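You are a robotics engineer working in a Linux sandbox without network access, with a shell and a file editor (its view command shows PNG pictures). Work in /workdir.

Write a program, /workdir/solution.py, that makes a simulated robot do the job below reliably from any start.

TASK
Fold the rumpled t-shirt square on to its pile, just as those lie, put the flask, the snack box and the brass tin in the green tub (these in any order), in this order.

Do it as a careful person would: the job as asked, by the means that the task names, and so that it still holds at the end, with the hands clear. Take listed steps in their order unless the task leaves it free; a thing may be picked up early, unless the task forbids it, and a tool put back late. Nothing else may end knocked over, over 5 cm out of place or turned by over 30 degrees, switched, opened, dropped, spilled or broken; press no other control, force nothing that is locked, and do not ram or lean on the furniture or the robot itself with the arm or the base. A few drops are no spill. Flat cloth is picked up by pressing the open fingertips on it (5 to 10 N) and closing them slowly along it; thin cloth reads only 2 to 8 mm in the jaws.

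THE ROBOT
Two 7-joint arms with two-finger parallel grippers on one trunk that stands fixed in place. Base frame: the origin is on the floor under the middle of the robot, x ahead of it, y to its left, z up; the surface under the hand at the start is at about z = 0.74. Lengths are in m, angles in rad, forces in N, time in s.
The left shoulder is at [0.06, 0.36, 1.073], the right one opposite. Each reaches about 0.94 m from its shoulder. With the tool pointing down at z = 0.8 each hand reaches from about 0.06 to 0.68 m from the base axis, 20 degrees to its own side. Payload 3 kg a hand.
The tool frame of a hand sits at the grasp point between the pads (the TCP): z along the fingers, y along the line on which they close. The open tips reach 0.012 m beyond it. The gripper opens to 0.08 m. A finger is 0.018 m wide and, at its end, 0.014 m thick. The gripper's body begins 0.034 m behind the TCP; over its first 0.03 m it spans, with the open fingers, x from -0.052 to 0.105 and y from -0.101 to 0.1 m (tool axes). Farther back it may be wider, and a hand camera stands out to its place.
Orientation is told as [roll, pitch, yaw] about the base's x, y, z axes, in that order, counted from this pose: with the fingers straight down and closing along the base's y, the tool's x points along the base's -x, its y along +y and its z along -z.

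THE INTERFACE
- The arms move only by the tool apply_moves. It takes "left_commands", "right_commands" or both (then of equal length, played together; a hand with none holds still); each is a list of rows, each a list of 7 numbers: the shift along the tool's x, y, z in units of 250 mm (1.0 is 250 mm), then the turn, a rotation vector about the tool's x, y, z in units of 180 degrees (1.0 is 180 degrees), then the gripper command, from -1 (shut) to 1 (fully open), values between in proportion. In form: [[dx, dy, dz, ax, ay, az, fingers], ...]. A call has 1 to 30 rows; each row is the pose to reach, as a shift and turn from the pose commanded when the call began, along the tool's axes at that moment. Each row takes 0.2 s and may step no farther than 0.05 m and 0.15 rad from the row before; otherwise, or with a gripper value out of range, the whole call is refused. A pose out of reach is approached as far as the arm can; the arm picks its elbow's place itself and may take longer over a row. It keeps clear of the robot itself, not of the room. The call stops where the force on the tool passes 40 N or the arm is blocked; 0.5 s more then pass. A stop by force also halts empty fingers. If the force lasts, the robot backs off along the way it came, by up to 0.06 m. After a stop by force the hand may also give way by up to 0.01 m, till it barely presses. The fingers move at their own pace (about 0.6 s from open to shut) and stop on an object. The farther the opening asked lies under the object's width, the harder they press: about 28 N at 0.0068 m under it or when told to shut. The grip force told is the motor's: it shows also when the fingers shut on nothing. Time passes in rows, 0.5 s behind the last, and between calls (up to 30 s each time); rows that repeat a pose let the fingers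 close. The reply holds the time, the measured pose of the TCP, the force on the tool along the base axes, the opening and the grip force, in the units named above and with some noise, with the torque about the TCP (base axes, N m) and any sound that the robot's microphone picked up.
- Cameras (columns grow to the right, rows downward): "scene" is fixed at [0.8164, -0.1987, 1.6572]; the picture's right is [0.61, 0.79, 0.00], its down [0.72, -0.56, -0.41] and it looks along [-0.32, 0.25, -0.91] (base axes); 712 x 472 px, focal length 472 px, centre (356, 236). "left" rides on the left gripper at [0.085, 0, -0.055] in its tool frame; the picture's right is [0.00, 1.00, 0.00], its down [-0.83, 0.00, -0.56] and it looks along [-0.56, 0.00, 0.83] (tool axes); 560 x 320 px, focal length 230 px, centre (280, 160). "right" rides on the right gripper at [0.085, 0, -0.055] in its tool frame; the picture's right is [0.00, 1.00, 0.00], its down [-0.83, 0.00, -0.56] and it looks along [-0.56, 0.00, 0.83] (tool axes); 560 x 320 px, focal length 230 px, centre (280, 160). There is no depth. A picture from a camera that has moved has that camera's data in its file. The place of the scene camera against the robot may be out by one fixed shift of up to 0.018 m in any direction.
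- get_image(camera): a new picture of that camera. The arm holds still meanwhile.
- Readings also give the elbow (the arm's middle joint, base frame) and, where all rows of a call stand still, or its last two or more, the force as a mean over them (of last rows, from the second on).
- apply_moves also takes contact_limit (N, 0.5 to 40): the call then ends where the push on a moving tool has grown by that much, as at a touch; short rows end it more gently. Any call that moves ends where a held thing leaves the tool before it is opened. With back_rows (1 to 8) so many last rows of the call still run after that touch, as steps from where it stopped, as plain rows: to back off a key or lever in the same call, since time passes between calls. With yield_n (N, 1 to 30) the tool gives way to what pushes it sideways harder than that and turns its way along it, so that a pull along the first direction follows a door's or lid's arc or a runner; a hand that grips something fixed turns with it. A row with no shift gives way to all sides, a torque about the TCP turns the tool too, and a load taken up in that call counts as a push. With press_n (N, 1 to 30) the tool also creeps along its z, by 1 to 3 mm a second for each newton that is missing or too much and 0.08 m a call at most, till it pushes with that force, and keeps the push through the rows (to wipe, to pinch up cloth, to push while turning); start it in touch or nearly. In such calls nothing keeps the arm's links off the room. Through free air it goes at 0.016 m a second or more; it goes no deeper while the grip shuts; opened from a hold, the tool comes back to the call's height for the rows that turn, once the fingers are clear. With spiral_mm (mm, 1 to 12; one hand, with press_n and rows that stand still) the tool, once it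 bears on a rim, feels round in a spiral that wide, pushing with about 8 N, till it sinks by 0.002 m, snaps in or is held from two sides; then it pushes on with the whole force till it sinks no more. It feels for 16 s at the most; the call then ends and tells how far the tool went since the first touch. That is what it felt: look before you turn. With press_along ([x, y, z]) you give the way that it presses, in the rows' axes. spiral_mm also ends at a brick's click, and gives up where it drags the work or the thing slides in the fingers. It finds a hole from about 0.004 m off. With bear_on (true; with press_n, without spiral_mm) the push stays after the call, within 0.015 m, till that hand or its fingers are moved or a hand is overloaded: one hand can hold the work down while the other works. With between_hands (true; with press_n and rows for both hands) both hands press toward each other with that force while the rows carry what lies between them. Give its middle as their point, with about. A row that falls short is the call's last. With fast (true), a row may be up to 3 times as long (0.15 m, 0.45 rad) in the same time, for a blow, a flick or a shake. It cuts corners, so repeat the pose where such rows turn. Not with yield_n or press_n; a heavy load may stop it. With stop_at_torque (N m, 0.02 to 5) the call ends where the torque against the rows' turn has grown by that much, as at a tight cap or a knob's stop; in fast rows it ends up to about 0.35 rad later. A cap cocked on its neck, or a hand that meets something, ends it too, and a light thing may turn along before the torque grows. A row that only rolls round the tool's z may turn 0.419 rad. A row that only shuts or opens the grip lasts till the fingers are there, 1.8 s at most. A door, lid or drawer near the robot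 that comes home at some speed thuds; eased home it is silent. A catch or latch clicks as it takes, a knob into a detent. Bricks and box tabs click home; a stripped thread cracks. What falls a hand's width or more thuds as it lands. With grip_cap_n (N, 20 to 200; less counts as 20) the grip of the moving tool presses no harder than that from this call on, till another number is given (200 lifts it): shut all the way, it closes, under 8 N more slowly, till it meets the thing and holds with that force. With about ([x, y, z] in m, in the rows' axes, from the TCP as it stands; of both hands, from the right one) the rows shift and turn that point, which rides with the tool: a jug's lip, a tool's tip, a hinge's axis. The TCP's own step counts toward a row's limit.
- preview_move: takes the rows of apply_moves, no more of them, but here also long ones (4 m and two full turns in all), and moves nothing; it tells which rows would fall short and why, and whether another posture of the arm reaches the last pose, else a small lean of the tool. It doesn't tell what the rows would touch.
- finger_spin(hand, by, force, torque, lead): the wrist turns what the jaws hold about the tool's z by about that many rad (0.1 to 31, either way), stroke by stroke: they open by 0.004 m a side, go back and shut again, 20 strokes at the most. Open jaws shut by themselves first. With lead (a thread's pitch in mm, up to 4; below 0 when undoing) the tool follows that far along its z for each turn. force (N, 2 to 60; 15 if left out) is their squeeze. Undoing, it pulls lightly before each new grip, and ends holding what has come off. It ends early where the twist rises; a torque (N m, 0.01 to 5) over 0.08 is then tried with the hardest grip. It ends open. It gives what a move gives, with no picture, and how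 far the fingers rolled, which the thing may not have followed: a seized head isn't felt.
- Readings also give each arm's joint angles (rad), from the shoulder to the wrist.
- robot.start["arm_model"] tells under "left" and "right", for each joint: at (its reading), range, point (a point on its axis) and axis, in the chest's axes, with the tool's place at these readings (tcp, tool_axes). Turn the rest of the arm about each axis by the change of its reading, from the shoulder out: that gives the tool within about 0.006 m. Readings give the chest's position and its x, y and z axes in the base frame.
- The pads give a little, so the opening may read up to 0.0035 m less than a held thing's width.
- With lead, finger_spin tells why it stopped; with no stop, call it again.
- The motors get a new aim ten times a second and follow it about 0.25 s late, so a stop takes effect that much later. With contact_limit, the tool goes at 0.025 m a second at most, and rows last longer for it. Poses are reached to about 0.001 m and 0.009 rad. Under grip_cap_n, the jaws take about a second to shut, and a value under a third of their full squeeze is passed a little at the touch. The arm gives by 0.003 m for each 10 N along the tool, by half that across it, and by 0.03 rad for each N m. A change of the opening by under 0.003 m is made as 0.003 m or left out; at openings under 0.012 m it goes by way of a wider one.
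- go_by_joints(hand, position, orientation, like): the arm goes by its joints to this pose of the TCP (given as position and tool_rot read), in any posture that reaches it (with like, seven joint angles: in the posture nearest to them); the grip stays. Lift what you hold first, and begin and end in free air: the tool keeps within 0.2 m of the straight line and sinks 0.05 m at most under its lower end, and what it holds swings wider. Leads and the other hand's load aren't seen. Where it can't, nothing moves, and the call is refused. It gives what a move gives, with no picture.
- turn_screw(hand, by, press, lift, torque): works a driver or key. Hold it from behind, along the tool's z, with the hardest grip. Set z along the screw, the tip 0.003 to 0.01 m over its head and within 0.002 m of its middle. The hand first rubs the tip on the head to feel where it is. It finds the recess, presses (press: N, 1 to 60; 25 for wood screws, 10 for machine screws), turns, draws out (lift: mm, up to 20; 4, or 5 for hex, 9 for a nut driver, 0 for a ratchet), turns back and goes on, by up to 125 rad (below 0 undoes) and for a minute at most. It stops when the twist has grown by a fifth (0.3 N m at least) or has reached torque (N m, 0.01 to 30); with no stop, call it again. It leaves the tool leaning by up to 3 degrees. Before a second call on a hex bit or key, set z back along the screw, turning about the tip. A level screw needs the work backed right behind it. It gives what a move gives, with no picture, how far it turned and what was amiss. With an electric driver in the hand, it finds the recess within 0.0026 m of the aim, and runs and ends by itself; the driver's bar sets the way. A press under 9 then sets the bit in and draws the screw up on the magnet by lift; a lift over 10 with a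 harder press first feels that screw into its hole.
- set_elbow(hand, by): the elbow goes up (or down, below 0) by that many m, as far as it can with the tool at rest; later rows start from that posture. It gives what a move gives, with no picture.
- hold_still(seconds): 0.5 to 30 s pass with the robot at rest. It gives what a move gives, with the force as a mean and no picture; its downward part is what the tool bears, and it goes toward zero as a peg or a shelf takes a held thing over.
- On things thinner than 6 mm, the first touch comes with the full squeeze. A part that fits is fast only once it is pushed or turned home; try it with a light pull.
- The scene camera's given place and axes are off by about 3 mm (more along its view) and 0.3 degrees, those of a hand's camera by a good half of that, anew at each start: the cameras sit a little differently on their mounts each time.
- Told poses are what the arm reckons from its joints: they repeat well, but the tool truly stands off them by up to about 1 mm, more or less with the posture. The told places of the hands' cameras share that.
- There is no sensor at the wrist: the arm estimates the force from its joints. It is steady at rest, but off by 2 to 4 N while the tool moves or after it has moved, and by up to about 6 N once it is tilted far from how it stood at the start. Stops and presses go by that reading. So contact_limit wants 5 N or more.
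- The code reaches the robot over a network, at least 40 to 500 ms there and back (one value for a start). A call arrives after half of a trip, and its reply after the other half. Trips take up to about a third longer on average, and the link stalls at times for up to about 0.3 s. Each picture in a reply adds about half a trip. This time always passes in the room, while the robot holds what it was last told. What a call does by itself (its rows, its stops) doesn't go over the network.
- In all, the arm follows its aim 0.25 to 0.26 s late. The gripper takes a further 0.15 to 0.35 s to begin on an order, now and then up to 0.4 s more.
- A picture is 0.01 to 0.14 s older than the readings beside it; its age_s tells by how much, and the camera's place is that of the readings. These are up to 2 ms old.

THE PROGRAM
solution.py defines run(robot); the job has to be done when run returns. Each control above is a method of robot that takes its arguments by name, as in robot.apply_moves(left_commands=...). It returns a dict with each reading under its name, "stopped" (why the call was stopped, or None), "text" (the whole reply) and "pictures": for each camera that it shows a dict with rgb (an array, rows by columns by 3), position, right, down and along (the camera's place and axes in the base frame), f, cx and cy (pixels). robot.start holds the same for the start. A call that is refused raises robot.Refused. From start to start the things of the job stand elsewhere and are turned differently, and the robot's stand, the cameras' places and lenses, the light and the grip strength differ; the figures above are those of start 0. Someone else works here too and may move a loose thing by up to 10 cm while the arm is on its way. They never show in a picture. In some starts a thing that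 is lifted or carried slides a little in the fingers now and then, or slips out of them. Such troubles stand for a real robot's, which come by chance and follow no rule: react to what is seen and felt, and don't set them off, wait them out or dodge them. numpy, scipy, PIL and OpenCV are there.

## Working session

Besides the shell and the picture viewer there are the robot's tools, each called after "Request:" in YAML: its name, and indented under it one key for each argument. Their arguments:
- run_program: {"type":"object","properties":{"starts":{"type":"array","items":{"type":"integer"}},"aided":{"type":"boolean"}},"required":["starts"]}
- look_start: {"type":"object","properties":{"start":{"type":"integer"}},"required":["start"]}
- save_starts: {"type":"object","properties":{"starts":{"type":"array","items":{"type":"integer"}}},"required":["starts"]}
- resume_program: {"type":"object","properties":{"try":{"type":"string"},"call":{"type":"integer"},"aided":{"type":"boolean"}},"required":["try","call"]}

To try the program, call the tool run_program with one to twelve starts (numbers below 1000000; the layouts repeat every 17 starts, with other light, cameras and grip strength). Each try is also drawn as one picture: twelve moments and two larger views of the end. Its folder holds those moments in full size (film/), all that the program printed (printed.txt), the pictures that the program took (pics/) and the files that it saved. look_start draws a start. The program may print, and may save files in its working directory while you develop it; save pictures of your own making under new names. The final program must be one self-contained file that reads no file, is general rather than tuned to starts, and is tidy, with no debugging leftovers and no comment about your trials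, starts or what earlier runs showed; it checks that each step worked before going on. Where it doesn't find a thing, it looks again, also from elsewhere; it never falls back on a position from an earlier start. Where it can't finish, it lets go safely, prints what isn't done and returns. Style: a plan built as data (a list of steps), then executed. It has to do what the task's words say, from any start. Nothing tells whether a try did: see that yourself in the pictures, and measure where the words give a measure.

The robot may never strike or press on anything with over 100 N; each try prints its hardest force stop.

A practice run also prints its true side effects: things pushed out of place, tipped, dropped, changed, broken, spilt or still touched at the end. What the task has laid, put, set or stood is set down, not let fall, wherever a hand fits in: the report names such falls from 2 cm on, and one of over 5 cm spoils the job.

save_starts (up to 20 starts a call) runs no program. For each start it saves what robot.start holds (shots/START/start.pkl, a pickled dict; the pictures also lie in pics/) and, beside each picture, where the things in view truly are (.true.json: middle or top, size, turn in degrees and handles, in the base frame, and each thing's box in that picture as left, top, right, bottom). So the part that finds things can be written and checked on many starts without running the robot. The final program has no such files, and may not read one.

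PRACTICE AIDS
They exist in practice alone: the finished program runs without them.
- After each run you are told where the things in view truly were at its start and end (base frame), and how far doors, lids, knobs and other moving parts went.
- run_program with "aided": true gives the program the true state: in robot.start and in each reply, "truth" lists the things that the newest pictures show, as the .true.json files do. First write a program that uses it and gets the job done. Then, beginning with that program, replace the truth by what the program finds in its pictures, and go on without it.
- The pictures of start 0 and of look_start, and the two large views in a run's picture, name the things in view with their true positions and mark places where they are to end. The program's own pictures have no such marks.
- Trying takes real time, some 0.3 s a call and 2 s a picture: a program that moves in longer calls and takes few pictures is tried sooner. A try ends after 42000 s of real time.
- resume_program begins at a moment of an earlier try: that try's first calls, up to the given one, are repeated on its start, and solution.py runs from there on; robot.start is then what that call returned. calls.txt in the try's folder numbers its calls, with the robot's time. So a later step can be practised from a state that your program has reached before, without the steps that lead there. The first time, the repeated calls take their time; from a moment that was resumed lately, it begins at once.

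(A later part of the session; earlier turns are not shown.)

```bash
cd /workdir && cat src/4_things.py
```

```text
# ---------------------------------------------------------------------------------------------
# Handling the rigid things.
# ---------------------------------------------------------------------------------------------

# height: of the TCP over the thing's foot; width: between the pads; opening: on the way in
Grasp = namedtuple("Grasp", "height width opening")
GRASPS = {"tub": Grasp(0.028, 0.004, 0.04), "flask": Grasp(0.108, 0.05, 0.08),
          "snack box": Grasp(0.026, 0.053, 0.08), "brass tin": Grasp(0.028, 0.054, 0.08)}
TUB_FLOOR = TABLE + 0.005
PLACES_IN_TUB = {"snack box": (-0.033, 0.024), "brass tin": (0.03, -0.042), "flask": (0.05, 0.035)}
SURVEY = {"right": [(x, -0.5) for x in (0.38, 0.52, 0.66, 0.80)],
          "left": [(x, 0.08) for x in (0.38, 0.52, 0.66, 0.80)]}
SMALL_THINGS = ("flask", "snack box", "brass tin")
PILE_STAND = np.array([0.58, -0.285])


class Bench:
    """The table with the rigid things on it."""

    def __init__(self, rig):
        self.rig = rig
        self.low = self.high = None
        self.things, self.homes, self.floors = {}, {}, {}
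        self.overview, self.shirt = [], None

    def note(self, name, box, floor=TABLE):
        self.things[name], self.floors[name] = box, floor
        self.rig.obstacles[name] = (box, floor + KINDS[name].height)

    def all_but(self, *names):
        """The other things on the table, the shirt included, with the heights of their tops."""
        shapes = dict(self.rig.obstacles, **({"shirt": (self.shirt, TABLE + 0.075)} if self.shirt else {}))
        return [(name, *shape) for name, shape in shapes.items() if name not in names]

    def look_over(self, shift=0.0):
        return [picture for hand, spots in SURVEY.items()
                for picture in self.rig.look_down(np.array(spots) + [0, shift], 0.5, [hand])]

    def survey(self):
        pictures = self.overview
        for shift in (0.0, 0.12, -0.12):
            pictures += self.look_over(shift)
            table = find_table(pictures)
            found = {name: find_thing(pictures, name) for name in KINDS}
            missing = [name for name, box in found.items() if box is None] + ["table"] * (table is None)
            if not missing:
                break
        else:
            raise Trouble("could not find: " + ", ".join(missing))
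        self.low, self.high = table
        self.rig.wall = self.high[0] + 0.02
        for name, box in found.items():
            self.note(name, box)
        self.homes["pile"] = self.see("pile")

    def see(self, name):
        """Look at a thing from right above; if it is not there, all round that place."""
        floor, last = self.floors[name], self.things[name].centre
        height = floor - TABLE + KINDS[name].height + (0.36 if name in ("tub", "pile") else 0.28)
        for _ in range(3):
            box = find_thing(self.rig.look_down([last], height, period=QUARTER), name, floor)
            if box is None:
                ring = last + np.array([[-0.14, 0], [0, 0], [0.14, 0]])
                box = find_thing(self.rig.look_down(ring, 0.5), name, floor)
            if box is None:
                box = find_thing(self.look_over(), name, floor)
            if box is None:
                raise Trouble(f"the {name} is not to be seen")
            self.note(name, box, floor)
            if length(box.centre - last) < 0.03:
                break
            last = box.centre
        return box

    def busy_areas(self):
        """Where the shirt is worked on, and where the pile is slid along."""
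        far = max(0.88, self.low[0] + 0.53)
        work = Box(np.array([(self.low[0] + far) / 2, 0.0]), 0.0, (far - self.low[0], 0.6))
        start, end = self.homes["pile"].centre, PILE_STAND
        lane = Box((start + end) / 2 + 0.06 * unit(bearing(start - end)), bearing(start - end),
                   (length(start - end) + 0.34, 0.29))
        return [work, lane]

    def room_at(self, name, heading, centres, areas, ignore=()):
        """How much room a thing would have at each of the centres."""
        rim = Box(np.zeros(2), heading, KINDS[name].sides).rim()
        rims = centres[:, None] + np.vstack([rim, rim / 2, [0, 0]])
        room = np.min([area.gap(rims).min(axis=1) for area in areas], axis=0, initial=1.0)
        room -= 0.05 * (name == "flask")
        for other, box, _ in self.all_but(name, *ignore):
            spare = 0.07 if "flask" in (name, other) else 0.035
            room = np.minimum(room, box.gap(rims).min(axis=1) - spare)
        return room

    def free_spots(self, name, areas, ignore=(), both_hands=False):
        """Places on the table for a thing, the best first."""
        axes = [np.arange(low, high, 0.015) for low, high in zip(self.low, self.high)]
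        centres = np.array(list(itertools.product(*axes)))
        spans = np.array([length(centres - arm.shoulder[:2]) for arm in self.rig.arms.values()])
        span = (spans.max(axis=0) if both_hands else spans.min(axis=0)) - 0.07 * (name == "tub")
        effort = 0.3 * span if both_hands else 0.03 * length(centres - self.things[name].centre)
        spots = []
        for heading in (0.0, QUARTER) if name == "tub" else (self.things[name].heading,):
            half = Box(np.zeros(2), heading, KINDS[name].sides).rim().max(axis=0)
            inset = half - 0.015 if name == "tub" else np.full(2, 0.05)
            fits = ((centres > self.low + inset) & (centres < self.high - inset - [0.05, 0])).all(axis=1)
            fits &= (span > 0.33) & (span < 0.85)
            room = self.room_at(name, heading, centres, areas, ignore)
            cost = effort + 0.9 * np.maximum(0, span - 0.76) - np.minimum(room, 0.05)
            spots += [(cost[k], Box(centres[k], heading, KINDS[name].sides))
                      for k in np.flatnonzero(fits & (room > -0.03))]
        kept = []
        for _, box in sorted(spots, key=lambda spot: spot[0]):
            if len(kept) < 8 and all(length(box.centre - other.centre) > 0.06 for other in kept):
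                kept.append(box)
        return kept

    def holds(self, name, hand):
        """Ways of gripping a thing: the place of the TCP from its middle, and the yaw."""
        box = self.things[name]
        if name == "tub":
            walls = [(box.heading + k * QUARTER, box.sides[k % 2] / 2 - 0.004) for k in range(4)]
            return [(out * unit(angle), yaw, 5 * (out - 0.08)) for angle, out in walls
                    for yaw in usable_yaws(hand, angle + QUARTER, np.pi)]
        yaws = usable_yaws(hand, box.heading, np.pi) if name == "snack box" else usable_yaws(hand, 0.0, 0.49)
        return [(np.zeros(2), yaw, 0.0) for yaw in yaws]

    def carry_heights(self, name, line):
        """How high the thing's foot has to be along a line, to pass over what is in the way."""
        radius = length(KINDS[name].sides) / 2 + 0.025
        heights = np.full(len(line), TABLE + 0.025)
        for _, box, top in self.all_but(name):
            heights = np.maximum(heights, np.where(box.gap(line) < radius, top + 0.025, 0))
        return ndimage.maximum_filter1d(heights, 3, mode="nearest")

    def plan_carry(self, name, goal, floor, turn_period):
        """The best way of taking a thing to a goal; the goal's heading counts up to the period."""
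        box, grasp = self.things[name], GRASPS[name]
        share = np.linspace(0, 1, 2 + int(length(goal.centre - box.centre) / 0.04))
        line = box.centre + share[:, None] * (goal.centre - box.centre)
        heights = self.carry_heights(name, line) + grasp.height
        low, set_down = self.floors[name] + grasp.height, floor + grasp.height
        in_tub = floor != TABLE
        leans = (0.0, 0.15, -0.15) if in_tub and name != "flask" else (0.0, 0.25, -0.2, 0.5, 0.75)
        hover = KINDS[name].height - grasp.height + 0.095
        choices = []
        for hand in HANDS:
            shoulder = self.rig.arms[hand].shoulder[:2]
            if max(length(xy - shoulder) for xy in (box.centre, goal.centre)) > 0.97:
                continue
            options = []
            for (offset, yaw, cost), lean in itertools.product(self.holds(name, hand), leans):
                if name == "tub" or name == "snack box":
                    turns = wrap(goal.heading - box.heading, turn_period) + turn_period * np.arange(-2, 3)
                else:
                    turns = wrap(goal.heading - yaw, turn_period) + turn_period * np.arange(-2, 3)
                for turn in turns[np.abs(turns) < 2.4]:
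                    path = np.array([way(xy + spun(offset, part * turn), z, yaw + part * turn,
                                         -lean * unit(yaw + part * turn), 0.0)
                                     for xy, z, part in zip(line, heights, share)])
                    take, put = path[0].copy(), path[-1].copy()
                    take[[2, 6]], put[2] = (low, grasp.opening), set_down
                    over, near, off = take.copy(), put.copy(), put.copy()
                    over[:3] -= hover * axes_of(take)[:, 2]
                    off[:3] -= hover * axes_of(put)[:, 2]
                    near[2] += 0.025
                    off[6] = grasp.width + 0.014
                    options.append(Option([over[None], take[None], np.vstack([path, near]), put[None], off[None]],
                                          cost + 2.5 * abs(lean) + 0.3 * abs(turn)))
            choices.append(self.rig.choose({hand: options}, (name, "tub") if in_tub else (name,)))
        return min(choices, key=lambda choice: choice.cost, default=Choice({}, {}, np.inf))

    def aim_again(self, name, hand, legs):
        """From right over a small thing, look once more and mend the legs. False if it has moved."""
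        floor, planned = self.floors[name], self.things[name]
        box = find_thing([self.rig.picture(hand)], name, floor)
        if box is None:
            return False
        self.note(name, box, floor)
        turn = wrap(box.heading - planned.heading, np.pi) * (name == "snack box")
        if length(box.centre - planned.centre) > 0.015 or abs(turn) > 0.2:
            return False
        for pose in (legs[0][0], legs[1][0], legs[2][0]):
            pose[:2] += box.centre - planned.centre
            pose[3] += turn
        return self.rig.move({hand: legs[0]})

    def carry(self, name, choice, goal, floor):
        """Take a thing up and set it down. Tells whether it stayed in the hand all the way."""
        rig, grasp = self.rig, GRASPS[name]
        (hand, legs), = choice.legs.items()
        rig.begin(choice)
        if name != "tub" and not self.aim_again(name, hand, legs):
            return False
        held = rig.play(choice, 1, contact_limit=10)
        if held:
            rig.move({hand: [rig.changed(hand, opening=0.0)]}, grip_cap_n=20 if name == "snack box" else 200)
            held = abs(rig.width(hand) - grasp.width) < (0.0033 if name == "tub" else 0.007)
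        if not held:
            rig.move({hand: [rig.changed(hand, opening=grasp.opening), legs[0][0]]}, grip_cap_n=200)
            return False
        arrived = rig.play(choice, 2, step=0.03)
        if not arrived:
            here = rig.aim[hand][:2] - legs[1][0][:2] + self.things[name].centre
            goal, floor = goal._replace(centre=here), TABLE
        if rig.width(hand) > grasp.width / 3:
            rig.move({hand: [rig.changed(hand, (0, 0, floor + grasp.height - 0.002 - rig.aim[hand][2]))]},
                     contact_limit=6)
        else:
            arrived = False
        opened = rig.changed(hand, opening=legs[4][0][6])
        rig.move({hand: [opened]})
        rig.move({hand: [np.r_[opened[:3] + legs[4][0][:3] - legs[3][0][:3], opened[3:]]]}, grip_cap_n=200)
        self.note(name, goal, floor)
        return arrived

    def bring(self, name, goals_of, floor=TABLE, turn_period=QUARTER, tolerance=0.03):
        """Bring a thing to the first of its goals that can be reached, and see that it is there."""
        self.homes.setdefault(name, self.see(name))
        for _ in range(7):
            goal, choice = self.first_carry(name, goals_of(), floor, turn_period)
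            if choice.cost > TOO_COSTLY * 0.7:
                goal, choice = self.first_carry(name, self.free_spots(name, [], both_hands=True), TABLE, QUARTER)
                if choice.cost > TOO_COSTLY:
                    raise Trouble(f"no safe way to carry the {name}")
                self.carry(name, choice, goal, TABLE)
                self.see(name)
                continue
            arrived = self.carry(name, choice, goal, floor)
            if length(self.see(name).centre - goal.centre) < tolerance and arrived:
                return
        raise Trouble(f"the {name} did not get to its place")

    def first_carry(self, name, goals, floor, turn_period):
        """The first goal that a carry reaches with ease; else the one that it reaches best."""
        best = (None, Choice({}, {}, np.inf))
        for goal in goals:
            choice = self.plan_carry(name, goal, floor, turn_period)
            if choice.cost < best[1].cost:
                best = (goal, choice)
            if choice.cost < TOO_COSTLY / 2:
                break
        return best

    def clear_room(self):
        """Set the tub and the small things aside, out of the way of the shirt and the pile."""
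        areas = self.busy_areas()
        for_tub = [self.things["tub"]] + self.free_spots("tub", areas, SMALL_THINGS)[:1]
        kept_clear = areas + [box._replace(sides=np.add(box.sides, 0.07)) for box in for_tub]
        waiting = [name for name in SMALL_THINGS if self.room_at(
            name, self.things[name].heading, self.things[name].centre[None], kept_clear)[0] < 0.01] + ["tub"]
        for name in waiting * 2:
            if name not in waiting:
                continue
            try:
                if name == "tub":
                    self.bring(name, lambda: self.free_spots("tub", areas), turn_period=np.pi)
                else:
                    self.bring(name, lambda: self.free_spots(name, kept_clear))
                waiting.remove(name)
            except Trouble as trouble:
                print(trouble)
        if waiting:
            raise Trouble("still in the way: " + ", ".join(waiting))

    def put_tub_back(self):
        if "tub" in self.homes:
            self.bring("tub", lambda: [self.homes["tub"]], turn_period=np.pi, tolerance=0.015)

    def put_in_tub(self, name):
        tub = self.see("tub")
        first = self.homes.setdefault("tub", tub).heading
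        heading = first + wrap(tub.heading - first, np.pi)
        goal = Box(tub.centre + spun(PLACES_IN_TUB[name], heading), heading + QUARTER, KINDS[name].sides)
        self.bring(name, lambda: [goal], TUB_FLOOR, QUARTER if name == "flask" else np.pi)

    def slide_pile(self, goal, tolerance, blind=False):
        """Push the pile over the table with the two open fingertips of one hand."""
        for _ in range(6):
            pile = self.things["pile"] if blind else self.see("pile")
            if length(goal - pile.centre) < tolerance:
                return
            shift, choice = self.plan_push(pile, goal, 0.45, 1.0)
            if choice.cost > TOO_COSTLY / 2:
                shift, choice = self.plan_push(pile, goal, 0.0, 0.1)
            self.rig.begin(choice)
            if self.rig.play(choice, 1, contact_limit=10) and self.rig.play(choice, 2, step=0.007):
                self.note("pile", pile._replace(centre=pile.centre + shift), self.floors["pile"])
                self.rig.play(choice, 3, step=0.016)
                self.rig.play(choice, 4)
        raise Trouble("the pile did not get to its place")

    def plan_push(self, pile, goal, slant, stroke):
        """A push on the side of the pile that faces away from the goal, and the shift it makes."""
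        error = goal - pile.centre
        side = int(np.round(wrap(bearing(error) - pile.heading) / QUARTER))
        normal = pile.heading + side * QUARTER
        course = spun([1, np.tan(np.clip(wrap(bearing(error) - normal), -slant, slant))], normal)
        start = pile.centre - course * (pile.sides[side % 2] / 2 + 0.006)
        shift, back = course * min(stroke, error @ unit(normal)), -0.025 * unit(normal)
        turn = np.clip(wrap(self.homes["pile"].heading - pile.heading, np.pi), -0.15, 0.15)
        xy = np.array([start + back, start + back, start + 0.1 * shift, start + shift] + [start + shift + back] * 2)
        rise = 0.005 + 0.018 * length(shift)
        heights, turns = np.array([0.08, 0.003, 0.004, rise, rise + 0.003, 0.08]), np.repeat([turn / 2, turn], 3)
        choices = []
        for hand in HANDS:
            options = []
            for yaw, lean in itertools.product(usable_yaws(hand, normal, np.pi), (0.5, 0.3, 0.15, 0.02)):
                ways = tips_at(xy, heights, yaw + turns, lean * unit(normal + turns).T, WIDE_OPEN)
                options.append(Option([ways[:1], ways[1:2], ways[2:3], ways[3:4], ways[4:]], 6 * (0.5 - lean)))
            choices.append(self.rig.choose({hand: options}, ("pile",)))
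        return shift, min(choices, key=lambda choice: choice.cost)
```

```bash
cd /workdir && cat src/5_cloth.py; cat dev/hook.py dev/e_end.py dev/e_full.py dev/k_end.py dev/kin.py dev/both.sh dev/lg.sh build.sh
```

```text
# ---------------------------------------------------------------------------------------------
# Handling the cloth: pinch it, let it hang, and draw it down on to the table or the pile.
# ---------------------------------------------------------------------------------------------

PINCH_OPENING = 0.03
IN_FINGERS = 0.015
LAYER = 0.003
RELEASE_LEAN = 0.4
SWING_ROWS = 7

# inward: the direction on the table that is to point at the other hand once the cloth hangs
# along, above: the hand's place then, from the middle of the line that the cloth hangs from
Grip = namedtuple("Grip", "xy inward closing layers along above")
# axis: of that line; forward: the way the hands go last; upright: share of the lift that is
# straight up; track: rows of x, y, height and how far the cloth's top has lain down (-1 to 1)
Lay = namedtuple("Lay", "axis forward upright track")


def stations(grip, middle, swing, lay):
    """One hand's rows of x, y, height, turn, lying down and share of the lift."""
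    track, forward = np.array(lay.track), unit(lay.forward)
    outward = lay.axis + np.pi * (grip.along < 0)
    turn = swing + wrap(outward + np.pi - grip.inward - swing)
    top = track[0, 2] + grip.above
    rows = [[*grip.xy, 0.04, 0, 0, 0]]
    for share in np.linspace(0, 1, SWING_ROWS):
        radius = (1 - share) * length(grip.xy - middle) + share * abs(grip.along)
        xy = (1 - share) * middle + share * track[0, :2] + radius * unit(outward - (1 - share) * swing)
        rows.append([*xy, top * min(1, lay.upright + 1.2 * share), share * turn, 0, share])
    for x, y, height, laid in track[1:]:
        xy = [x, y] + grip.along * unit(lay.axis) + grip.above * np.sin(laid * QUARTER) * forward
        rows.append([*xy, height + grip.above * np.cos(laid * QUARTER), turn, laid, 1])
    for ahead, up in ((0.02, 0.004), (0.04, 0.03), (0.04, 0.08)):
        rows.append([*(xy + ahead * forward), track[-1, 2] + up, turn, 1, 1])
    return np.array(rows)


class Cloth:
    """Takes up the cloth with one hand or both, and lays it down again."""

    def __init__(self, rig):
        self.rig = rig

    def options(self, hand, grip, rows, lay, skews):
        xy, height, turn, laid, share = rows[:, :2], *rows[:, 2:].T
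        steps = np.array([0.07, 0.022, 0.011, 0.005, 0]) + 0.002 + LAYER * (grip.layers - 1)
        inward = unit(grip.inward + turn).T * (grip.along != 0)
        lean = -RELEASE_LEAN * laid[:, None] * unit(lay.forward)
        options = []
        for skew, pitch, splay in itertools.product(skews, (0, 0.15, -0.15, 0.3, -0.3, -0.55), (0, 0.15, 0.3)):
            for yaw in usable_yaws(hand, grip.closing + skew - QUARTER, np.pi):
                down = tips_at(grip.xy, steps, yaw, pitch * unit(yaw), PINCH_OPENING)
                tilt = lean + share[:, None] * splay * inward + (1 - share[:, None]) * pitch * unit(yaw)
                tilt += self.rig.arms[hand].reach_tilt(tips_at(xy, height, yaw + turn, tilt, 0.0))
                ways = tips_at(xy, height, yaw + turn, tilt, 0.0)
                ways[-3:, 6] = 0.014 + 0.004 * grip.layers
                options.append(Option([down[:1], down[1:], *np.split(ways, [1 + SWING_ROWS, -3])],
                                      4 * abs(skew) + 3 * abs(pitch) + 2 * splay + 0.1 * abs(yaw)))
        return options

    def plan(self, grips, lay, skews=(0.0,)):
        """The best choice of hands and postures for the grips."""
        middle = np.mean([grip.xy for grip in grips], axis=0)
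        choices = [Choice({}, {}, np.inf)]
        for hands in itertools.permutations(HANDS, len(grips)):
            held = dict(zip(hands, grips))
            first = last = 0.0
            if len(held) == 2:
                first = wrap(bearing(held["left"].xy - middle) - QUARTER)
                last = wrap(lay.axis - QUARTER * np.sign(held["left"].along))
            if max(abs(first), abs(last)) < 2.0:
                choices.append(self.rig.choose({
                    hand: self.options(hand, grip, stations(grip, middle, last - first, lay), lay, skews)
                    for hand, grip in held.items()}))
        return min(choices, key=lambda choice: choice.cost)

    def pinch(self, choice):
        """Press the open fingertips on the cloth and shut them. Tells whether all hands hold."""
        rig = self.rig
        idle = {hand: rig.force(hand)[2] for hand in choice.legs}
        rig.play(choice, 1)
        empty = list(choice.legs)
        for attempt in range(3):
            for _ in range(4):
                lacks = {hand: 8 + 4 * attempt - abs(rig.force(hand)[2] - idle[hand]) for hand in empty}
                if all(-6 < lack < 4 for lack in lacks.values()):
                    break
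                rig.move({hand: [rig.changed(hand, (0, 0, -0.00035 * lack))] for hand, lack in lacks.items()})
            rig.move({hand: [rig.changed(hand, (0, 0, 0.0001 * (k % 2)), 0.0) for k in range(1, 7)] for hand in empty})
            empty = [hand for hand in empty if rig.width(hand) < 0.001]
            if not empty:
                return True
            rig.move({hand: [rig.changed(hand, opening=PINCH_OPENING)] for hand in empty})
        return False

    def tighten(self, choice, slack):
        """Draw the hands apart till the cloth between them is taut, and keep that span."""
        rig = self.rig
        before = {hand: rig.aim[hand][:2].copy() for hand in HANDS}
        apart = unit(bearing(before["left"] - before["right"]))
        taut = not rig.move({hand: [rig.changed(hand, (*(SIDE[hand] * apart * slack / 2), 0))] for hand in HANDS},
                            step=0.004, contact_limit=5)
        for hand, legs in choice.legs.items():
            for leg in legs[3:]:
                leg[:, :2] += rig.aim[hand][:2] - before[hand] - 0.002 * taut * SIDE[hand] * apart

    def holding(self, choice):
        return all(self.rig.width(hand) > 0.0006 for hand in choice.legs)

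    def handle(self, choice, slack=0.0, pace=0.035):
        """Pinch, lift, lay and let go. Tells whether the cloth was held throughout."""
        rig = self.rig
        rig.begin(choice)
        held = self.pinch(choice) and rig.play(choice, 2) and self.holding(choice)
        if held and slack:
            self.tighten(choice, slack)
        held = held and self.holding(choice) and rig.play(choice, 3, step=pace) and self.holding(choice)
        if held:
            rig.move({hand: [rig.changed(hand, opening=legs[4][0, 6])] for hand, legs in choice.legs.items()})
            rig.play(choice, 4, step=0.02)
        else:
            self.let_go(choice)
        return held

    def let_go(self, choice):
        """Bring down whatever is still held, and open the hands."""
        rig = self.rig
        lows = {hand: rig.changed(hand) for hand in choice.legs}
        for pose in lows.values():
            pose[2] = min(pose[2], TABLE + 0.13)
        rig.move(lows)
        rig.move({hand: [rig.changed(hand, opening=0.05)] for hand in choice.legs})
        rig.move({hand: [rig.changed(hand, (0, 0, 0.08))] for hand in choice.legs})


# ---------------------------------------------------------------------------------------------
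# Spreading and folding the shirt.
# ---------------------------------------------------------------------------------------------

PACKET = np.array([0.222, 0.186])
STRIP_MIDDLE = np.array([0.605, 0.055])
SHIRT_LENGTH = 0.42
RAKE = 0.0
INSET = 0.026
HAND_RANGE = (0.26, 0.92)
SKEWS = (0.0, 0.4, -0.4, 0.8, -0.8)


class Shirt:
    """The shirt: what it looks like now, and the moves that take it a stage on."""

    def __init__(self, rig, bench):
        self.rig, self.bench, self.cloth = rig, bench, Cloth(rig)
        self.sight = None
        self.collar_way = 0.0

    def take_in(self, pictures):
        shadows = []
        for name, picture in itertools.product(("pile", "brass tin"), pictures):
            box, top = self.rig.obstacles[name]
            eye, rim = np.array(picture["position"]), box.rim(0.016)
            raised = eye[:2] + (rim - eye[:2]) * (eye[2] - TABLE) / (eye[2] - top)
            shadows.append(cv2.convexHull(np.vstack([rim, raised]).astype(np.float32))[:, 0])
        self.sight = Sight(pictures, self.bench.low + 0.005, self.bench.high, shadows)
        if self.sight.area > 0.005:
            self.bench.shirt = self.sight.extent()
        return self.sight.whole

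    def look(self):
        centre = self.bench.shirt.centre
        if not self.take_in(self.rig.look_down(centre + np.array([[-0.14, 0], [0.14, 0]]), 0.5)):
            self.take_in(self.bench.look_over())
        if self.sight.area < 0.005:
            raise Trouble("the shirt is not to be seen")

    def perform(self, candidates, skews=(0.0,), **options):
        """Carry out the best of the candidates, each given with a cost. False if none can be done."""
        least, best = np.inf, None
        for cost, grips, lay in sorted(candidates, key=lambda candidate: candidate[0]):
            if cost < least:
                choice = self.cloth.plan(grips, lay, skews)
                if choice.cost < TOO_COSTLY and cost + choice.cost < least:
                    least, best = cost + choice.cost, (choice, lay)
        if best is None:
            return None
        self.bench.shirt = Box(np.mean(best[1].track, axis=0)[:2], 0.0, (0.3, 0.3))
        self.cloth.handle(best[0], **options)
        return best[1]

    def tip_grip(self, tip, direction, along):
        return Grip(self.sight.foothold(tip, direction), direction + np.pi, direction, 1.5, along, 0.0)

    def draw_out(self, tips):
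        """Lift the shirt by one corner and draw it out into a rope across the table."""
        x = max(0.52, self.bench.low[0] + 0.12)
        track = [(x, 0.23, 0.5, 0), (x, 0.22, 0.46, 0), (x, -0.18, 0.07, 0.5), (x, -0.25, 0.012, 1)]
        return self.perform([(6 * rank, [self.tip_grip(*tip, 0.0)._replace(inward=QUARTER)],
                              Lay(-QUARTER, -QUARTER, 0.5, track)) for rank, tip in enumerate(tips)],
                            SKEWS, pace=0.045)

    @staticmethod
    def across_table(forward, end, y, drop):
        """The lay, along x, of cloth that hangs by `drop`; the hands end at x = end."""
        back = -np.cos(forward)
        start = np.clip(end + back * (drop + 0.06), *HAND_RANGE)
        return Lay(QUARTER, forward, 0.3, [(np.clip(start, 0.5, 0.66), y, drop + 0.04, 0), (start, y, drop + 0.03, 0),
                                           (end + back * 0.1, y, 0.085, 0.3), (end, y, 0.012, 1)])

    def spread_by_ends(self):
        """Hold the two ends of the rope apart, and lay out what hangs between them."""
        lay = self.across_table(np.pi, max(0.4, self.bench.low[0] + 0.04), -0.04, 0.33)
        candidates = []
        for pair in itertools.combinations(self.sight.tips()[:5], 2):
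            right, left = sorted(pair, key=lambda tip: tip[0][1])
            span = length(left[0] - right[0])
            grips = [self.tip_grip(*left, span / 2 - 0.03), self.tip_grip(*right, 0.03 - span / 2)]
            candidates += [(-100 * span, grips, lay)] * int(span > 0.25)
        return self.perform(candidates, SKEWS, slack=0.16)

    def corner_grip(self, lie, corner, toward):
        """A grip on a corner of the pattern, and the pattern's point in it; None if it is covered."""
        inside = corner + 0.03 * unit(bearing(PATTERN_MIDDLE - corner))
        inward = bearing(lie.place(inside + 0.04 * unit(toward)) - lie.place(inside))
        xy = self.sight.foothold(lie.place(corner), inward + QUARTER)
        points = lie.beneath(xy)
        if not points or max(length(point - corner) for point in points) > 0.075:
            return None
        return Grip(xy, inward, inward + QUARTER, len(points), 0.0, 0.0), np.mean(points, axis=0)

    def side_grips(self, lie, side, sleeve_left):
        """Grips on one side's sleeve and hem corner, and how far the shirt will hang below them."""
        sleeve, hem = SLEEVE * [side, 1], HEM * [side, 1]
        down = QUARTER + (1 - RAKE) * wrap(bearing(hem - sleeve) - QUARTER)
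        found = [self.corner_grip(lie, sleeve, down), self.corner_grip(lie, hem, down + np.pi)]
        if None in found:
            return None
        frame = np.array([unit(down) * (-1 if sleeve_left else 1), unit(down - side * QUARTER)])
        middle = (found[0][1] + found[1][1]) / 2
        grips = []
        for grip, point in found:
            along, above = frame @ (point - middle)
            grips.append(grip._replace(along=along, above=above))
        return grips, -((PATTERN - middle) @ frame[1]).min()

    def spread_by_side(self, lie, turn_over=None):
        """Hang the shirt from the sleeve and the hem corner of one side, and lay it out flat."""
        near = self.bench.low[0]
        ends = {np.pi: max(0.38 + 0.045 * RAKE, near + 0.03 - 0.02 * RAKE), 0.0: np.clip(near + 0.5, 0.76, 0.8)}
        candidates = []
        for side, sleeve_left, forward in itertools.product((1, -1), (True, False), ends):
            turns_over = ((side > 0) == sleeve_left) == (forward == 0)
            found = self.side_grips(lie, side, sleeve_left)
            if found and turn_over in (None, turns_over):
                (sleeve, hem), drop = found
                swing = abs(wrap(bearing((sleeve.xy - hem.xy) * sleeve.along) - QUARTER))
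                lay = self.across_table(forward, ends[forward], -0.02, drop)
                candidates += [(swing + 6 * (forward == 0), [sleeve, hem], lay)] * int(swing < 2.1)
        return self.perform(candidates, SKEWS)

    def fold_sides(self, lie):
        """Lift the shirt by one side's fold line and lay it down in a Z: both sides end up under."""
        half, free = PACKET[1] / 2, PACKET[1] - IN_FINGERS
        candidates = []
        for side, collar, y in itertools.product((1, -1), np.radians([0, 35, -35, 60, -60]), (0.03, 0.1)):
            ends = [self.sight.foothold(lie.spread([side * half, down]), lie.heading + QUARTER, 0.044, 0.024, 6)
                    for down in (0.0, 0.42)]
            span = length(ends[1] - ends[0]) + 0.004
            grips = [Grip(xy, lie.heading + np.pi * k, lie.heading + QUARTER, 1, span * (0.5 - k), 0.0)
                     for k, xy in enumerate(ends)]
            strip = Box(np.zeros(2), collar, (SHIRT_LENGTH, PACKET[1]))
            middle = np.array([max(0.57, self.bench.low[0] + strip.rim()[:, 0].max()), y])
            forward = collar + side * QUARTER
            track = [(*(middle - (half + past) * unit(forward)), height, laid) for past, height, laid in (
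                (-0.21, 0.36, 0), (-0.21, 0.35, 0), (0.09, 0.075, -0.3), (0.149, 0.06, -0.3), (0.03, 0.15, 0),
                (-0.005, 0.158, 0.3), (0.045 - free, 0.045, 1), (-free, 0.015, 1))]
            excursion = middle[1] - 0.06 * np.sin(forward)
            candidates.append((4 * abs(collar) + 10 * abs(excursion - 0.05), grips, Lay(collar, forward, 1.0, track)))
        lay = self.perform(candidates, pace=0.028)
        return lay and lay.axis
< truncated lines 282-284 >
...dle and draw it on to the pile, the collar's half on top."""
        pile, top = self.rig.obstacles["pile"]
        top -= TABLE
        down = unit(strip.heading) * np.sign(unit(strip.heading) @ (strip.centre - neck))
        crease = strip.centre + down * (PACKET[0] - strip.sides[0] / 2)
        grips = []
        for side in (1, -1):
            outward = bearing(down) - side * QUARTER
            xy = self.sight.foothold(crease + PACKET[1] * unit(outward), bearing(down), 0.044, 0.024, 6)
            grips.append(Grip(xy - INSET * unit(outward), outward + np.pi, bearing(down), 2, side, 0.0))
        span = length(grips[0].xy - grips[1].xy)
        grips = [grip._replace(along=grip.along * span / 2) for grip in grips]
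        heading = wrap(pile.heading, np.pi)
        half, hang = PACKET[0] / 2, PACKET[0] - IN_FINGERS
        track = [(*(pile.centre + ahead * unit(heading)), top + height, laid) for ahead, height, laid in (
            (half + 0.03, hang + 0.035, 0), (half + 0.04, hang - 0.04, 0),
            (0.075 - half, 0.08, 0.5), (IN_FINGERS - half, 0.025, 1))]
        return self.perform([(0.0, grips, Lay(heading + QUARTER, heading + np.pi, 1.0, track))],
                            pace=0.025)


# ======================= development only =======================
import pickle as _pickle, time as _time, os as _os
def LOG(*a):
    with open('log.txt','a') as f: print(*a,file=f)
class Proxy:
    def __init__(s,robot):
        s.r=robot; s.start=robot.start; s.Refused=robot.Refused; s.n=0; s.calls=0; s.t0=_time.time(); s.truth={t['name']:t for t in robot.start.get('truth') or []}
    def __getattr__(s,name):
        def call(**kw):
            import sys
            fr=sys._getframe(1); names=[]
            while fr and len(names)<4:
                n=fr.f_code.co_name
                if n not in('move','play','picture','run','<dictcomp>','<listcomp>','<module>'): names.append(n)
                fr=fr.f_back
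            s.calls+=1
            try: r=getattr(s.r,name)(**kw)
            except s.Refused as e: LOG(s.calls,'REFUSED',name,names,e); s.calls-=1; raise
            for t in r.get('truth') or []: s.truth[t['name']]=t
            if name=='get_image':
                s.n+=1; c=kw['camera']; _pickle.dump((r['pictures'][c],list(s.truth.values())),open(f'p{s.n:03d}.pkl','wb')); LOG(s.calls,f'PIC p{s.n:03d}',c,'<'.join(names[:3])); return r
            ex=[l[:90] for l in r['text'].split('\n') if not l.startswith(('left_','right_','chest','time:','stops so far')) and 'joints allow' not in l and l.strip()]
            hs=[h for h in HANDS if h+'_commands' in kw or kw.get('hand')==h]
            LOG(s.calls,f"t={r['time']:.1f}/{_time.time()-s.t0:.0f}",'<'.join(names[:2]),'J' if name=='go_by_joints' else len(kw.get('left_commands') or kw.get('right_commands') or []),*[f"|{h[0]} {' '.join('%.3f'%v for v in r[h+'_position'])} F{' '.join('%.0f'%v for v in r[h+'_wrist_force'][:2])} {r[h+'_wrist_force'][2]:.1f} w{r[h+'_width']*1000:.1f} g{r[h+'_finger_force']:.0f}" for h in hs],*(['!!',ex] if ex or r['stopped'] else []))
            _pickle.dump({k:v for k,v in r.items() if k not in('pictures','text')},open('readings.pk','ab'))
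            return r
        return call
def variant():
    for k in range(100):
        try: _os.close(_os.open(f'/tmp/var/{k}',_os.O_CREAT|_os.O_EXCL)); LOG('VARIANT',k); open(f'VARIANT_{k}','w'); return k
        except FileExistsError: pass
_begin=Rig.begin
def _logged_begin(self,choice):
    LOG('  choice %.1f'%choice.cost,{h:np.round(l[0][0][3:6],2).tolist() for h,l in choice.legs.items()}); _begin(self,choice)
Rig.begin=_logged_begin
def face_down(robot):
    t=robot.truth['yellow t-shirt']; c=np.array(t['own_corners'])[:,:2]; d=(c[0]+c[1]-c[2]-c[3]); v=c[3]-c.mean(0); return d[0]*v[1]-d[1]*v[0]>0
def tlog(robot,tag):
    t=robot.truth.get('yellow t-shirt'); LOG('##',tag,t and ' '.join('(%.3f %.3f %.3f)'%tuple(q) for q in t['own_corners']+[t['neck']]),t and t['top_z'])
def run(robot):
    robot=Proxy(robot); rig=Rig(robot); bench=Bench(rig); sh=Shirt(rig,bench)
    try:
        bench.survey(); sh.take_in(bench.overview); bench.clear_room()
        sh.look(); flat,cr=sh.sight.fit(); tlog(robot,'look %.3f %.3f area %.3f'%(flat.match,cr.match,sh.sight.area))
        LOG('## OP sides',flat.values); cw=sh.fold_sides(flat); sh.look(); tlog(robot,str(sh.sight.extent()))
        neck=sh.sight.extent().centre+.2*unit(cw); rig.look_down([sh.sight.extent().centre],.3)
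        bench.slide_pile(PILE_STAND,.035); sh.look()
        LOG('## OP pile'); sh.fold_onto_pile(sh.sight.extent(),neck); rig.look_down([bench.things['pile'].centre],.36); tlog(robot,'on pile')
        bench.shirt=None; bench.note('pile',bench.things['pile'],TABLE+.012); bench.slide_pile(bench.homes['pile'].centre,.015,True); rig.look_down([bench.things['pile'].centre],.36); tlog(robot,'home')
    except Trouble as e: LOG('## TROUBLE',e)
    rig.go_home()
def run(robot):
    global RAKE
    RAKE=[0,1,.5][variant()%3]; LOG('RAKE',RAKE)
    robot=Proxy(robot); rig=Rig(robot); bench=Bench(rig); sh=Shirt(rig,bench)
    try:
        bench.survey(); sh.take_in(bench.overview); bench.clear_room(); rope=False
        for _ in range(6):
            sh.look(); flat,cr=sh.sight.fit(); tlog(robot,'look %.3f %.3f area %.3f'%(flat.match,cr.match,sh.sight.area))
            if flat.match>.83 and flat.match>cr.match-.07:
                rig.look_down([flat.spread([0,.03])],.25)
                if not face_down(robot): break
                LOG('## OP flip'); rope=not sh.spread_by_side(flat,True) and sh.draw_out(sh.sight.tips())
            elif cr.match>.84 and (LOG('## OP side') or sh.spread_by_side(cr)): rope=False
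            elif rope and (LOG('## OP ends') or sh.spread_by_ends()): rope=False
            else: LOG('## OP draw'); rope=sh.draw_out(sh.sight.tips())
        else: raise Trouble('not spread')
        LOG('## OP sides'); sh.fold_sides(flat); sh.look(); tlog(robot,str(sh.sight.extent()))
        neck=STRIP_MIDDLE+.2*unit(sh.collar_way); rig.look_down([neck],.25)
        bench.slide_pile(PILE_STAND,.02); sh.look()
        LOG('## OP pile',sh.fold_onto_pile(sh.sight.extent(),neck)); rig.look_down([bench.things['pile'].centre],.33); tlog(robot,'on pile')
        bench.shirt=None; bench.note('pile',bench.things['pile'],TABLE+.012); bench.slide_pile(bench.homes['pile'].centre,.015)
    except Trouble as e: LOG('## TROUBLE',e)
    try:
        bench.put_tub_back()
        for k in('snack box','brass tin','flask'): bench.put_in_tub(k)
    except Trouble as e: LOG('## TROUBLE',e)
    rig.go_home()
from kin import *
import kin,io,contextlib
for n in map(int,sys.argv[1:]):
    r=Kin(n); t=time.time(); rig=Rig(r); bench=Bench(rig); sh=Shirt(rig,bench); o=io.StringIO()
    with contextlib.redirect_stdout(o):
      try:
        bench.survey(); sh.take_in(bench.overview); bench.clear_room(); o.truncate(0); o.seek(0); near=bench.low[0]; t0=r.t
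        for h,d in((np.pi,.22),(0,.19)):
            r.cloth=polys(Lie([max(.35,near+.01)+d,.08*(near>.38),h,0,9])); bench.shirt=Box(np.array([.6,0]),0,(.4,.4)); sh.look(); f,c=sh.sight.fit(); cw=sh.fold_sides(f); print(cw and round(np.degrees(cw)))
        st=Box(np.array([max(.57,near+.22),.05]),cw or 0,(.42,.186)); r.cloth=[st.rim()]; bench.shirt=st
        bench.slide_pile(PILE_STAND,.035); sh.look(); sh.fold_onto_pile(sh.sight.extent(),st.centre+.2*unit(st.heading))
      except Trouble as e: print('TROUBLE',e)
    print(n,' '.join(o.getvalue().replace('spread_by_','').replace('fold_','').replace('True','').replace('<module>','P').split()),'t=%.0f cpu %.0f'%(r.t-t0,time.time()-t))
"""kinematic stand-in for the robot, to catch errors offline"""
import pickle,numpy as np,sys,cv2,time
sys.path.insert(0,'/workdir/dev')
import sol
from sol import *
from data import survey
RGB={'tub':(30,110,40),'flask':(30,60,170),'snack box':(190,60,40),'brass tin':(190,140,30),'pile':(190,140,20)}
class Kin:
    class Refused(Exception): pass
    def __init__(s,n):
        s.start=pickle.load(open(f'/workdir/shots/{n}/start.pkl','rb')); s.t=0
        T=survey(n)[1]; c=lambda k:np.array(T[k]['centre'][:2]); h=lambda k:np.radians(T[k]['yaw'])+QUARTER
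        s.th={k:Box(c(m),h(m),KINDS[k].patch) for k,m in {'tub':'green tub','flask':'flask','snack box':'snack box','brass tin':'brass tin','pile':'folded yellow t-shirt'}.items()}
        p=s.th['pile'].centre; s.low=np.array([p[0]-.245,p[1]+1.055-1.4]); s.high=s.low+[.72,1.4]
        hc=c('yellow t-shirt'); s.cloth=[hc+np.array([[.1,.07],[0,.11],[-.1,.06],[-.16,-.02],[-.08,-.05],[.03,-.11],[.1,-.08]])]
        s.arms={k:Arm(s.start['arm_model'][k],np.array(s.start['chest position'])) for k in HANDS}
        s.q={k:np.array(s.start[k+'_joint angles']) for k in HANDS}; s.w={k:.08 for k in HANDS}; s.held={k:None for k in HANDS}; s.script=[]
        s.pose={k:(np.array(s.start[k+'_position']),Rotation.from_euler('xyz',s.start[k+'_tool_rot']).as_matrix()@FINGERS_DOWN) for k in HANDS}
    def reply(s):
        r={'stopped':None,'text':'','time':s.t}
        for k in HANDS:
            p,R=s.pose[k]; r[k+'_position']=list(p); r[k+'_tool_rot']=list(Rotation.from_matrix(R@FINGERS_DOWN).as_euler('xyz')); r[k+'_width']=s.w[k]; r[k+'_joint angles']=list(s.q[k]); r[k+'_wrist_force']=[0,0,max(0,.757-p[2])*3300]
        return r
    def apply_moves(s,**kw):
        for k in HANDS:
            rows=kw.get(k+'_commands')
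            if not rows: continue
            p0,R0=s.pose[k]; assert len(rows)<=30
            for r in np.array(rows):
                p=p0+R0@r[:3]*.25; R=R0@Rotation.from_rotvec(r[3:6]*np.pi).as_matrix(); pp,PR=s.pose[k]
                assert length(p-pp)<=.05 and Rotation.from_matrix(PR.T@R).magnitude()<=.15,(length(p-pp),Rotation.from_matrix(PR.T@R).magnitude())
                s.pose[k]=(p,R); q,miss=s.arms[k].follow(s.q[k][None],way_of(p,R,np.zeros(7))[None],3); s.q[k]=q[0]
                if miss[0]>.004: print('  MISS',k,p.round(3),miss.round(3))
                w=(r[6]+1)*.04; h=s.held[k]
                if h in s.th:
                    a=wrap(bearing(R[:2,1])-bearing(PR[:2,1])); b=s.th[h]; s.th[h]=Box(p[:2]+spun(b.centre-pp[:2],a),b.heading+a,b.sides)
                if w<.001 and not h:
                    s.held[k]='cloth'; s.w[k]=.003
                    for n in SMALL_THINGS+('tub',):
                        if (abs(s.th[n].gap(p[:2]))<.012 if n=='tub' else length(s.th[n].centre-p[:2])<.012): s.held[k]=n; s.w[k]=GRASPS[n].width; break
                elif w>.001:
                    s.w[k]=w; s.held[k]=None
                    if h=='cloth' and 'cloth' not in s.held.values() and s.script: s.cloth=s.script.pop(0)
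                b=s.th['pile']
                if w>.07 and p[2]<.775 and b.gap(p[:2])<.012 and b.gap(p[:2])<b.gap(pp[:2]): s.th['pile']=b._replace(centre=b.centre+p[:2]-pp[:2])
        s.t+=.5+.2*len(kw.get('left_commands') or kw.get('right_commands')); return s.reply()
    def go_by_joints(s,hand,position,orientation,like):
        s.q[hand]=np.array(like); s.pose[hand]=(np.array(position),Rotation.from_euler('xyz',orientation).as_matrix()@FINGERS_DOWN); s.t+=5; return s.reply()
    def get_image(s,camera):
        p,R=s.pose[camera]; pic=dict(position=p+R@CAMERA_ON_TOOL,right=R@[0,1,0],down=R@[-.8285,0,-.56],along=R@[-.56,0,.8285],f=230,cx=280,cy=160)
        im=np.full((320,560,3),(120,110,100),np.uint8)
        def poly(xy,z,col,z2=None):
            P=np.stack(in_picture(pic,xy,z),1)
            if z2: P=cv2.convexHull(np.vstack([P,np.stack(in_picture(pic,xy,z2),1)]).astype(np.float32))[:,0]
            if np.abs(P).max()<5000: cv2.fillPoly(im,[np.int32(P*16)],col,shift=4)
        v,u=np.indices((320,560)); xy=on_plane(pic,np.c_[u.ravel(),v.ravel()],TABLE); im[((xy>s.low)&(xy<s.high)).all(1).reshape(320,560)]=(80,110,135)
        for c in s.cloth:
            if len(c)>2: poly(c,TABLE+.003,(190,140,20))
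        for n in('pile','tub')+SMALL_THINGS[::-1]:
            K=KINDS[n]; b=s.th[n]; xy=b.rim() if n not in('flask','brass tin') else b.centre+unit(np.arange(16)*np.pi/8).T*K.patch[0]/2
            poly(xy,TABLE+K.height,RGB[n],TABLE+K.height-K.coloured)
        pic['rgb']=im; return {'pictures':{camera:pic}}
def polys(lie):
    o=lie.spread(PATTERN); f=cut(o,-lie.normal,-lie.offset); return [cut(o,lie.normal,lie.offset),f-2*lie.beyond(f)[:,None]*lie.normal]
_b=Rig.begin
def b(self,c):
    import inspect; n=[f.function for f in inspect.stack()[1:4]]
    if n[0]!='look_down' or c.cost>3: print('   ',n[1] if n[1]!='perform' else n[2],'%.1f'%c.cost,{h[0]:l[1][-1][:6].round(2).tolist() for h,l in c.legs.items()} if VERB and n[0]!='look_down' else '')
    _b(self,c)
Rig.begin=b; VERB=False
def explain(rig,c):
    paths={}
    for h,l in c.legs.items():
        w=np.vstack(l); paths[h]=np.concatenate([rig.raised(h,w[0])[::-1],w,rig.raised(h,w[-1])])
    d=subdivided(paths,.06,.3); tr={}; print('  cost %.1f'%c.cost)
    for h in HANDS:
        arm=rig.arms[h]
        if h not in d: tr[h]=arm.balls(arm.posture(rig.waiting(h,c.postures[h])[None],0))[0]; continue
        q=c.postures[h][None]; rows=[]; T=[]
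        for k,w in enumerate(d[h]):
            cost,t=arm.rehearse(q,w[None,None],list(rig.obstacles.values()),rig.wall); q0=q; q,m=arm.follow(q,w[None]); T.append(t[0,0]); rows.append((cost[0],k,w,q[0],m[0],np.abs(q-q0).max()))
        tr[h]=np.array(T); c0,k,w,q,m,j=max(rows,key=lambda r:r[0]); mg=np.minimum(q-arm.low,arm.high-q)
        print('   ',h,'%.1f at %d/%d'%(c0,k,len(rows)),w[:6].round(2),'miss %.0f margin j%d %.2f elbow %.2f jump %.2f'%(m*1000,mg.argmin()+1,mg.min(),q[3],j),'pinch',c.legs[h][1][-1][:6].round(2))
    g=length(tr['left'][:,:,None]-tr['right'][:,None])-BALL_RADII-BALL_RADII[:,None]; print('    gap %.3f'%g.min(),np.unravel_index(g.argmin(),g.shape))
_pl=Cloth.plan
def pl(s,*a):
    c=_pl(s,*a)
    if VERB and c.cost>VERB: explain(s.rig,c)
    return c
Cloth.plan=pl
_h=Cloth.handle
def hh(s,c,**k):
    if len(c.legs)>1 and not k: print('[%s]'%','.join('%.2f/%.2f'%tuple(c.legs[h][1][-1][:2]) for h in HANDS))
    return _h(s,c,**k)
Cloth.handle=hh
#!/bin/bash
cd /workdir; cat src/[0-9]*.py > dev/sol.py; cd dev; export OMP_NUM_THREADS=1 OPENBLAS_NUM_THREADS=1
(timeout 570 python3 -u $1 0 1 2 3 4 5 6 7 8 > /tmp/a.txt 2>&1 & timeout 570 python3 -u $1 9 10 11 12 13 14 15 16 > /tmp/b.txt 2>&1; wait); cat /tmp/a.txt /tmp/b.txt | cut -c1-${2:-330}
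#!/bin/bash
# lg.sh run [from-pattern] : compact log
grep -v 'look_down\|take_posture\|go_home\|swing_out\|carry\|^  choice' /workdir/runs/$1/log.txt | sed -n "/${2:-.}/,\$p" | sed 's/_logged_begin//; s/np.float64//g; s/<handle//; s/<perform//' | grep -v 'begin< [0-9]* |[^|]*$' | cut -c1-${3:-190}
#!/bin/bash
# build.sh final | build.sh exp.py
cd /workdir; rm -rf /tmp/var; mkdir -p /tmp/var; chmod 777 /tmp/var
cat src/[0-9]*.py > dev/sol.py
if [ "$1" = final ]; then cp dev/sol.py solution.py; else cat dev/sol.py dev/hook.py "$1" > solution.py; fi
python3 -m py_compile solution.py
```

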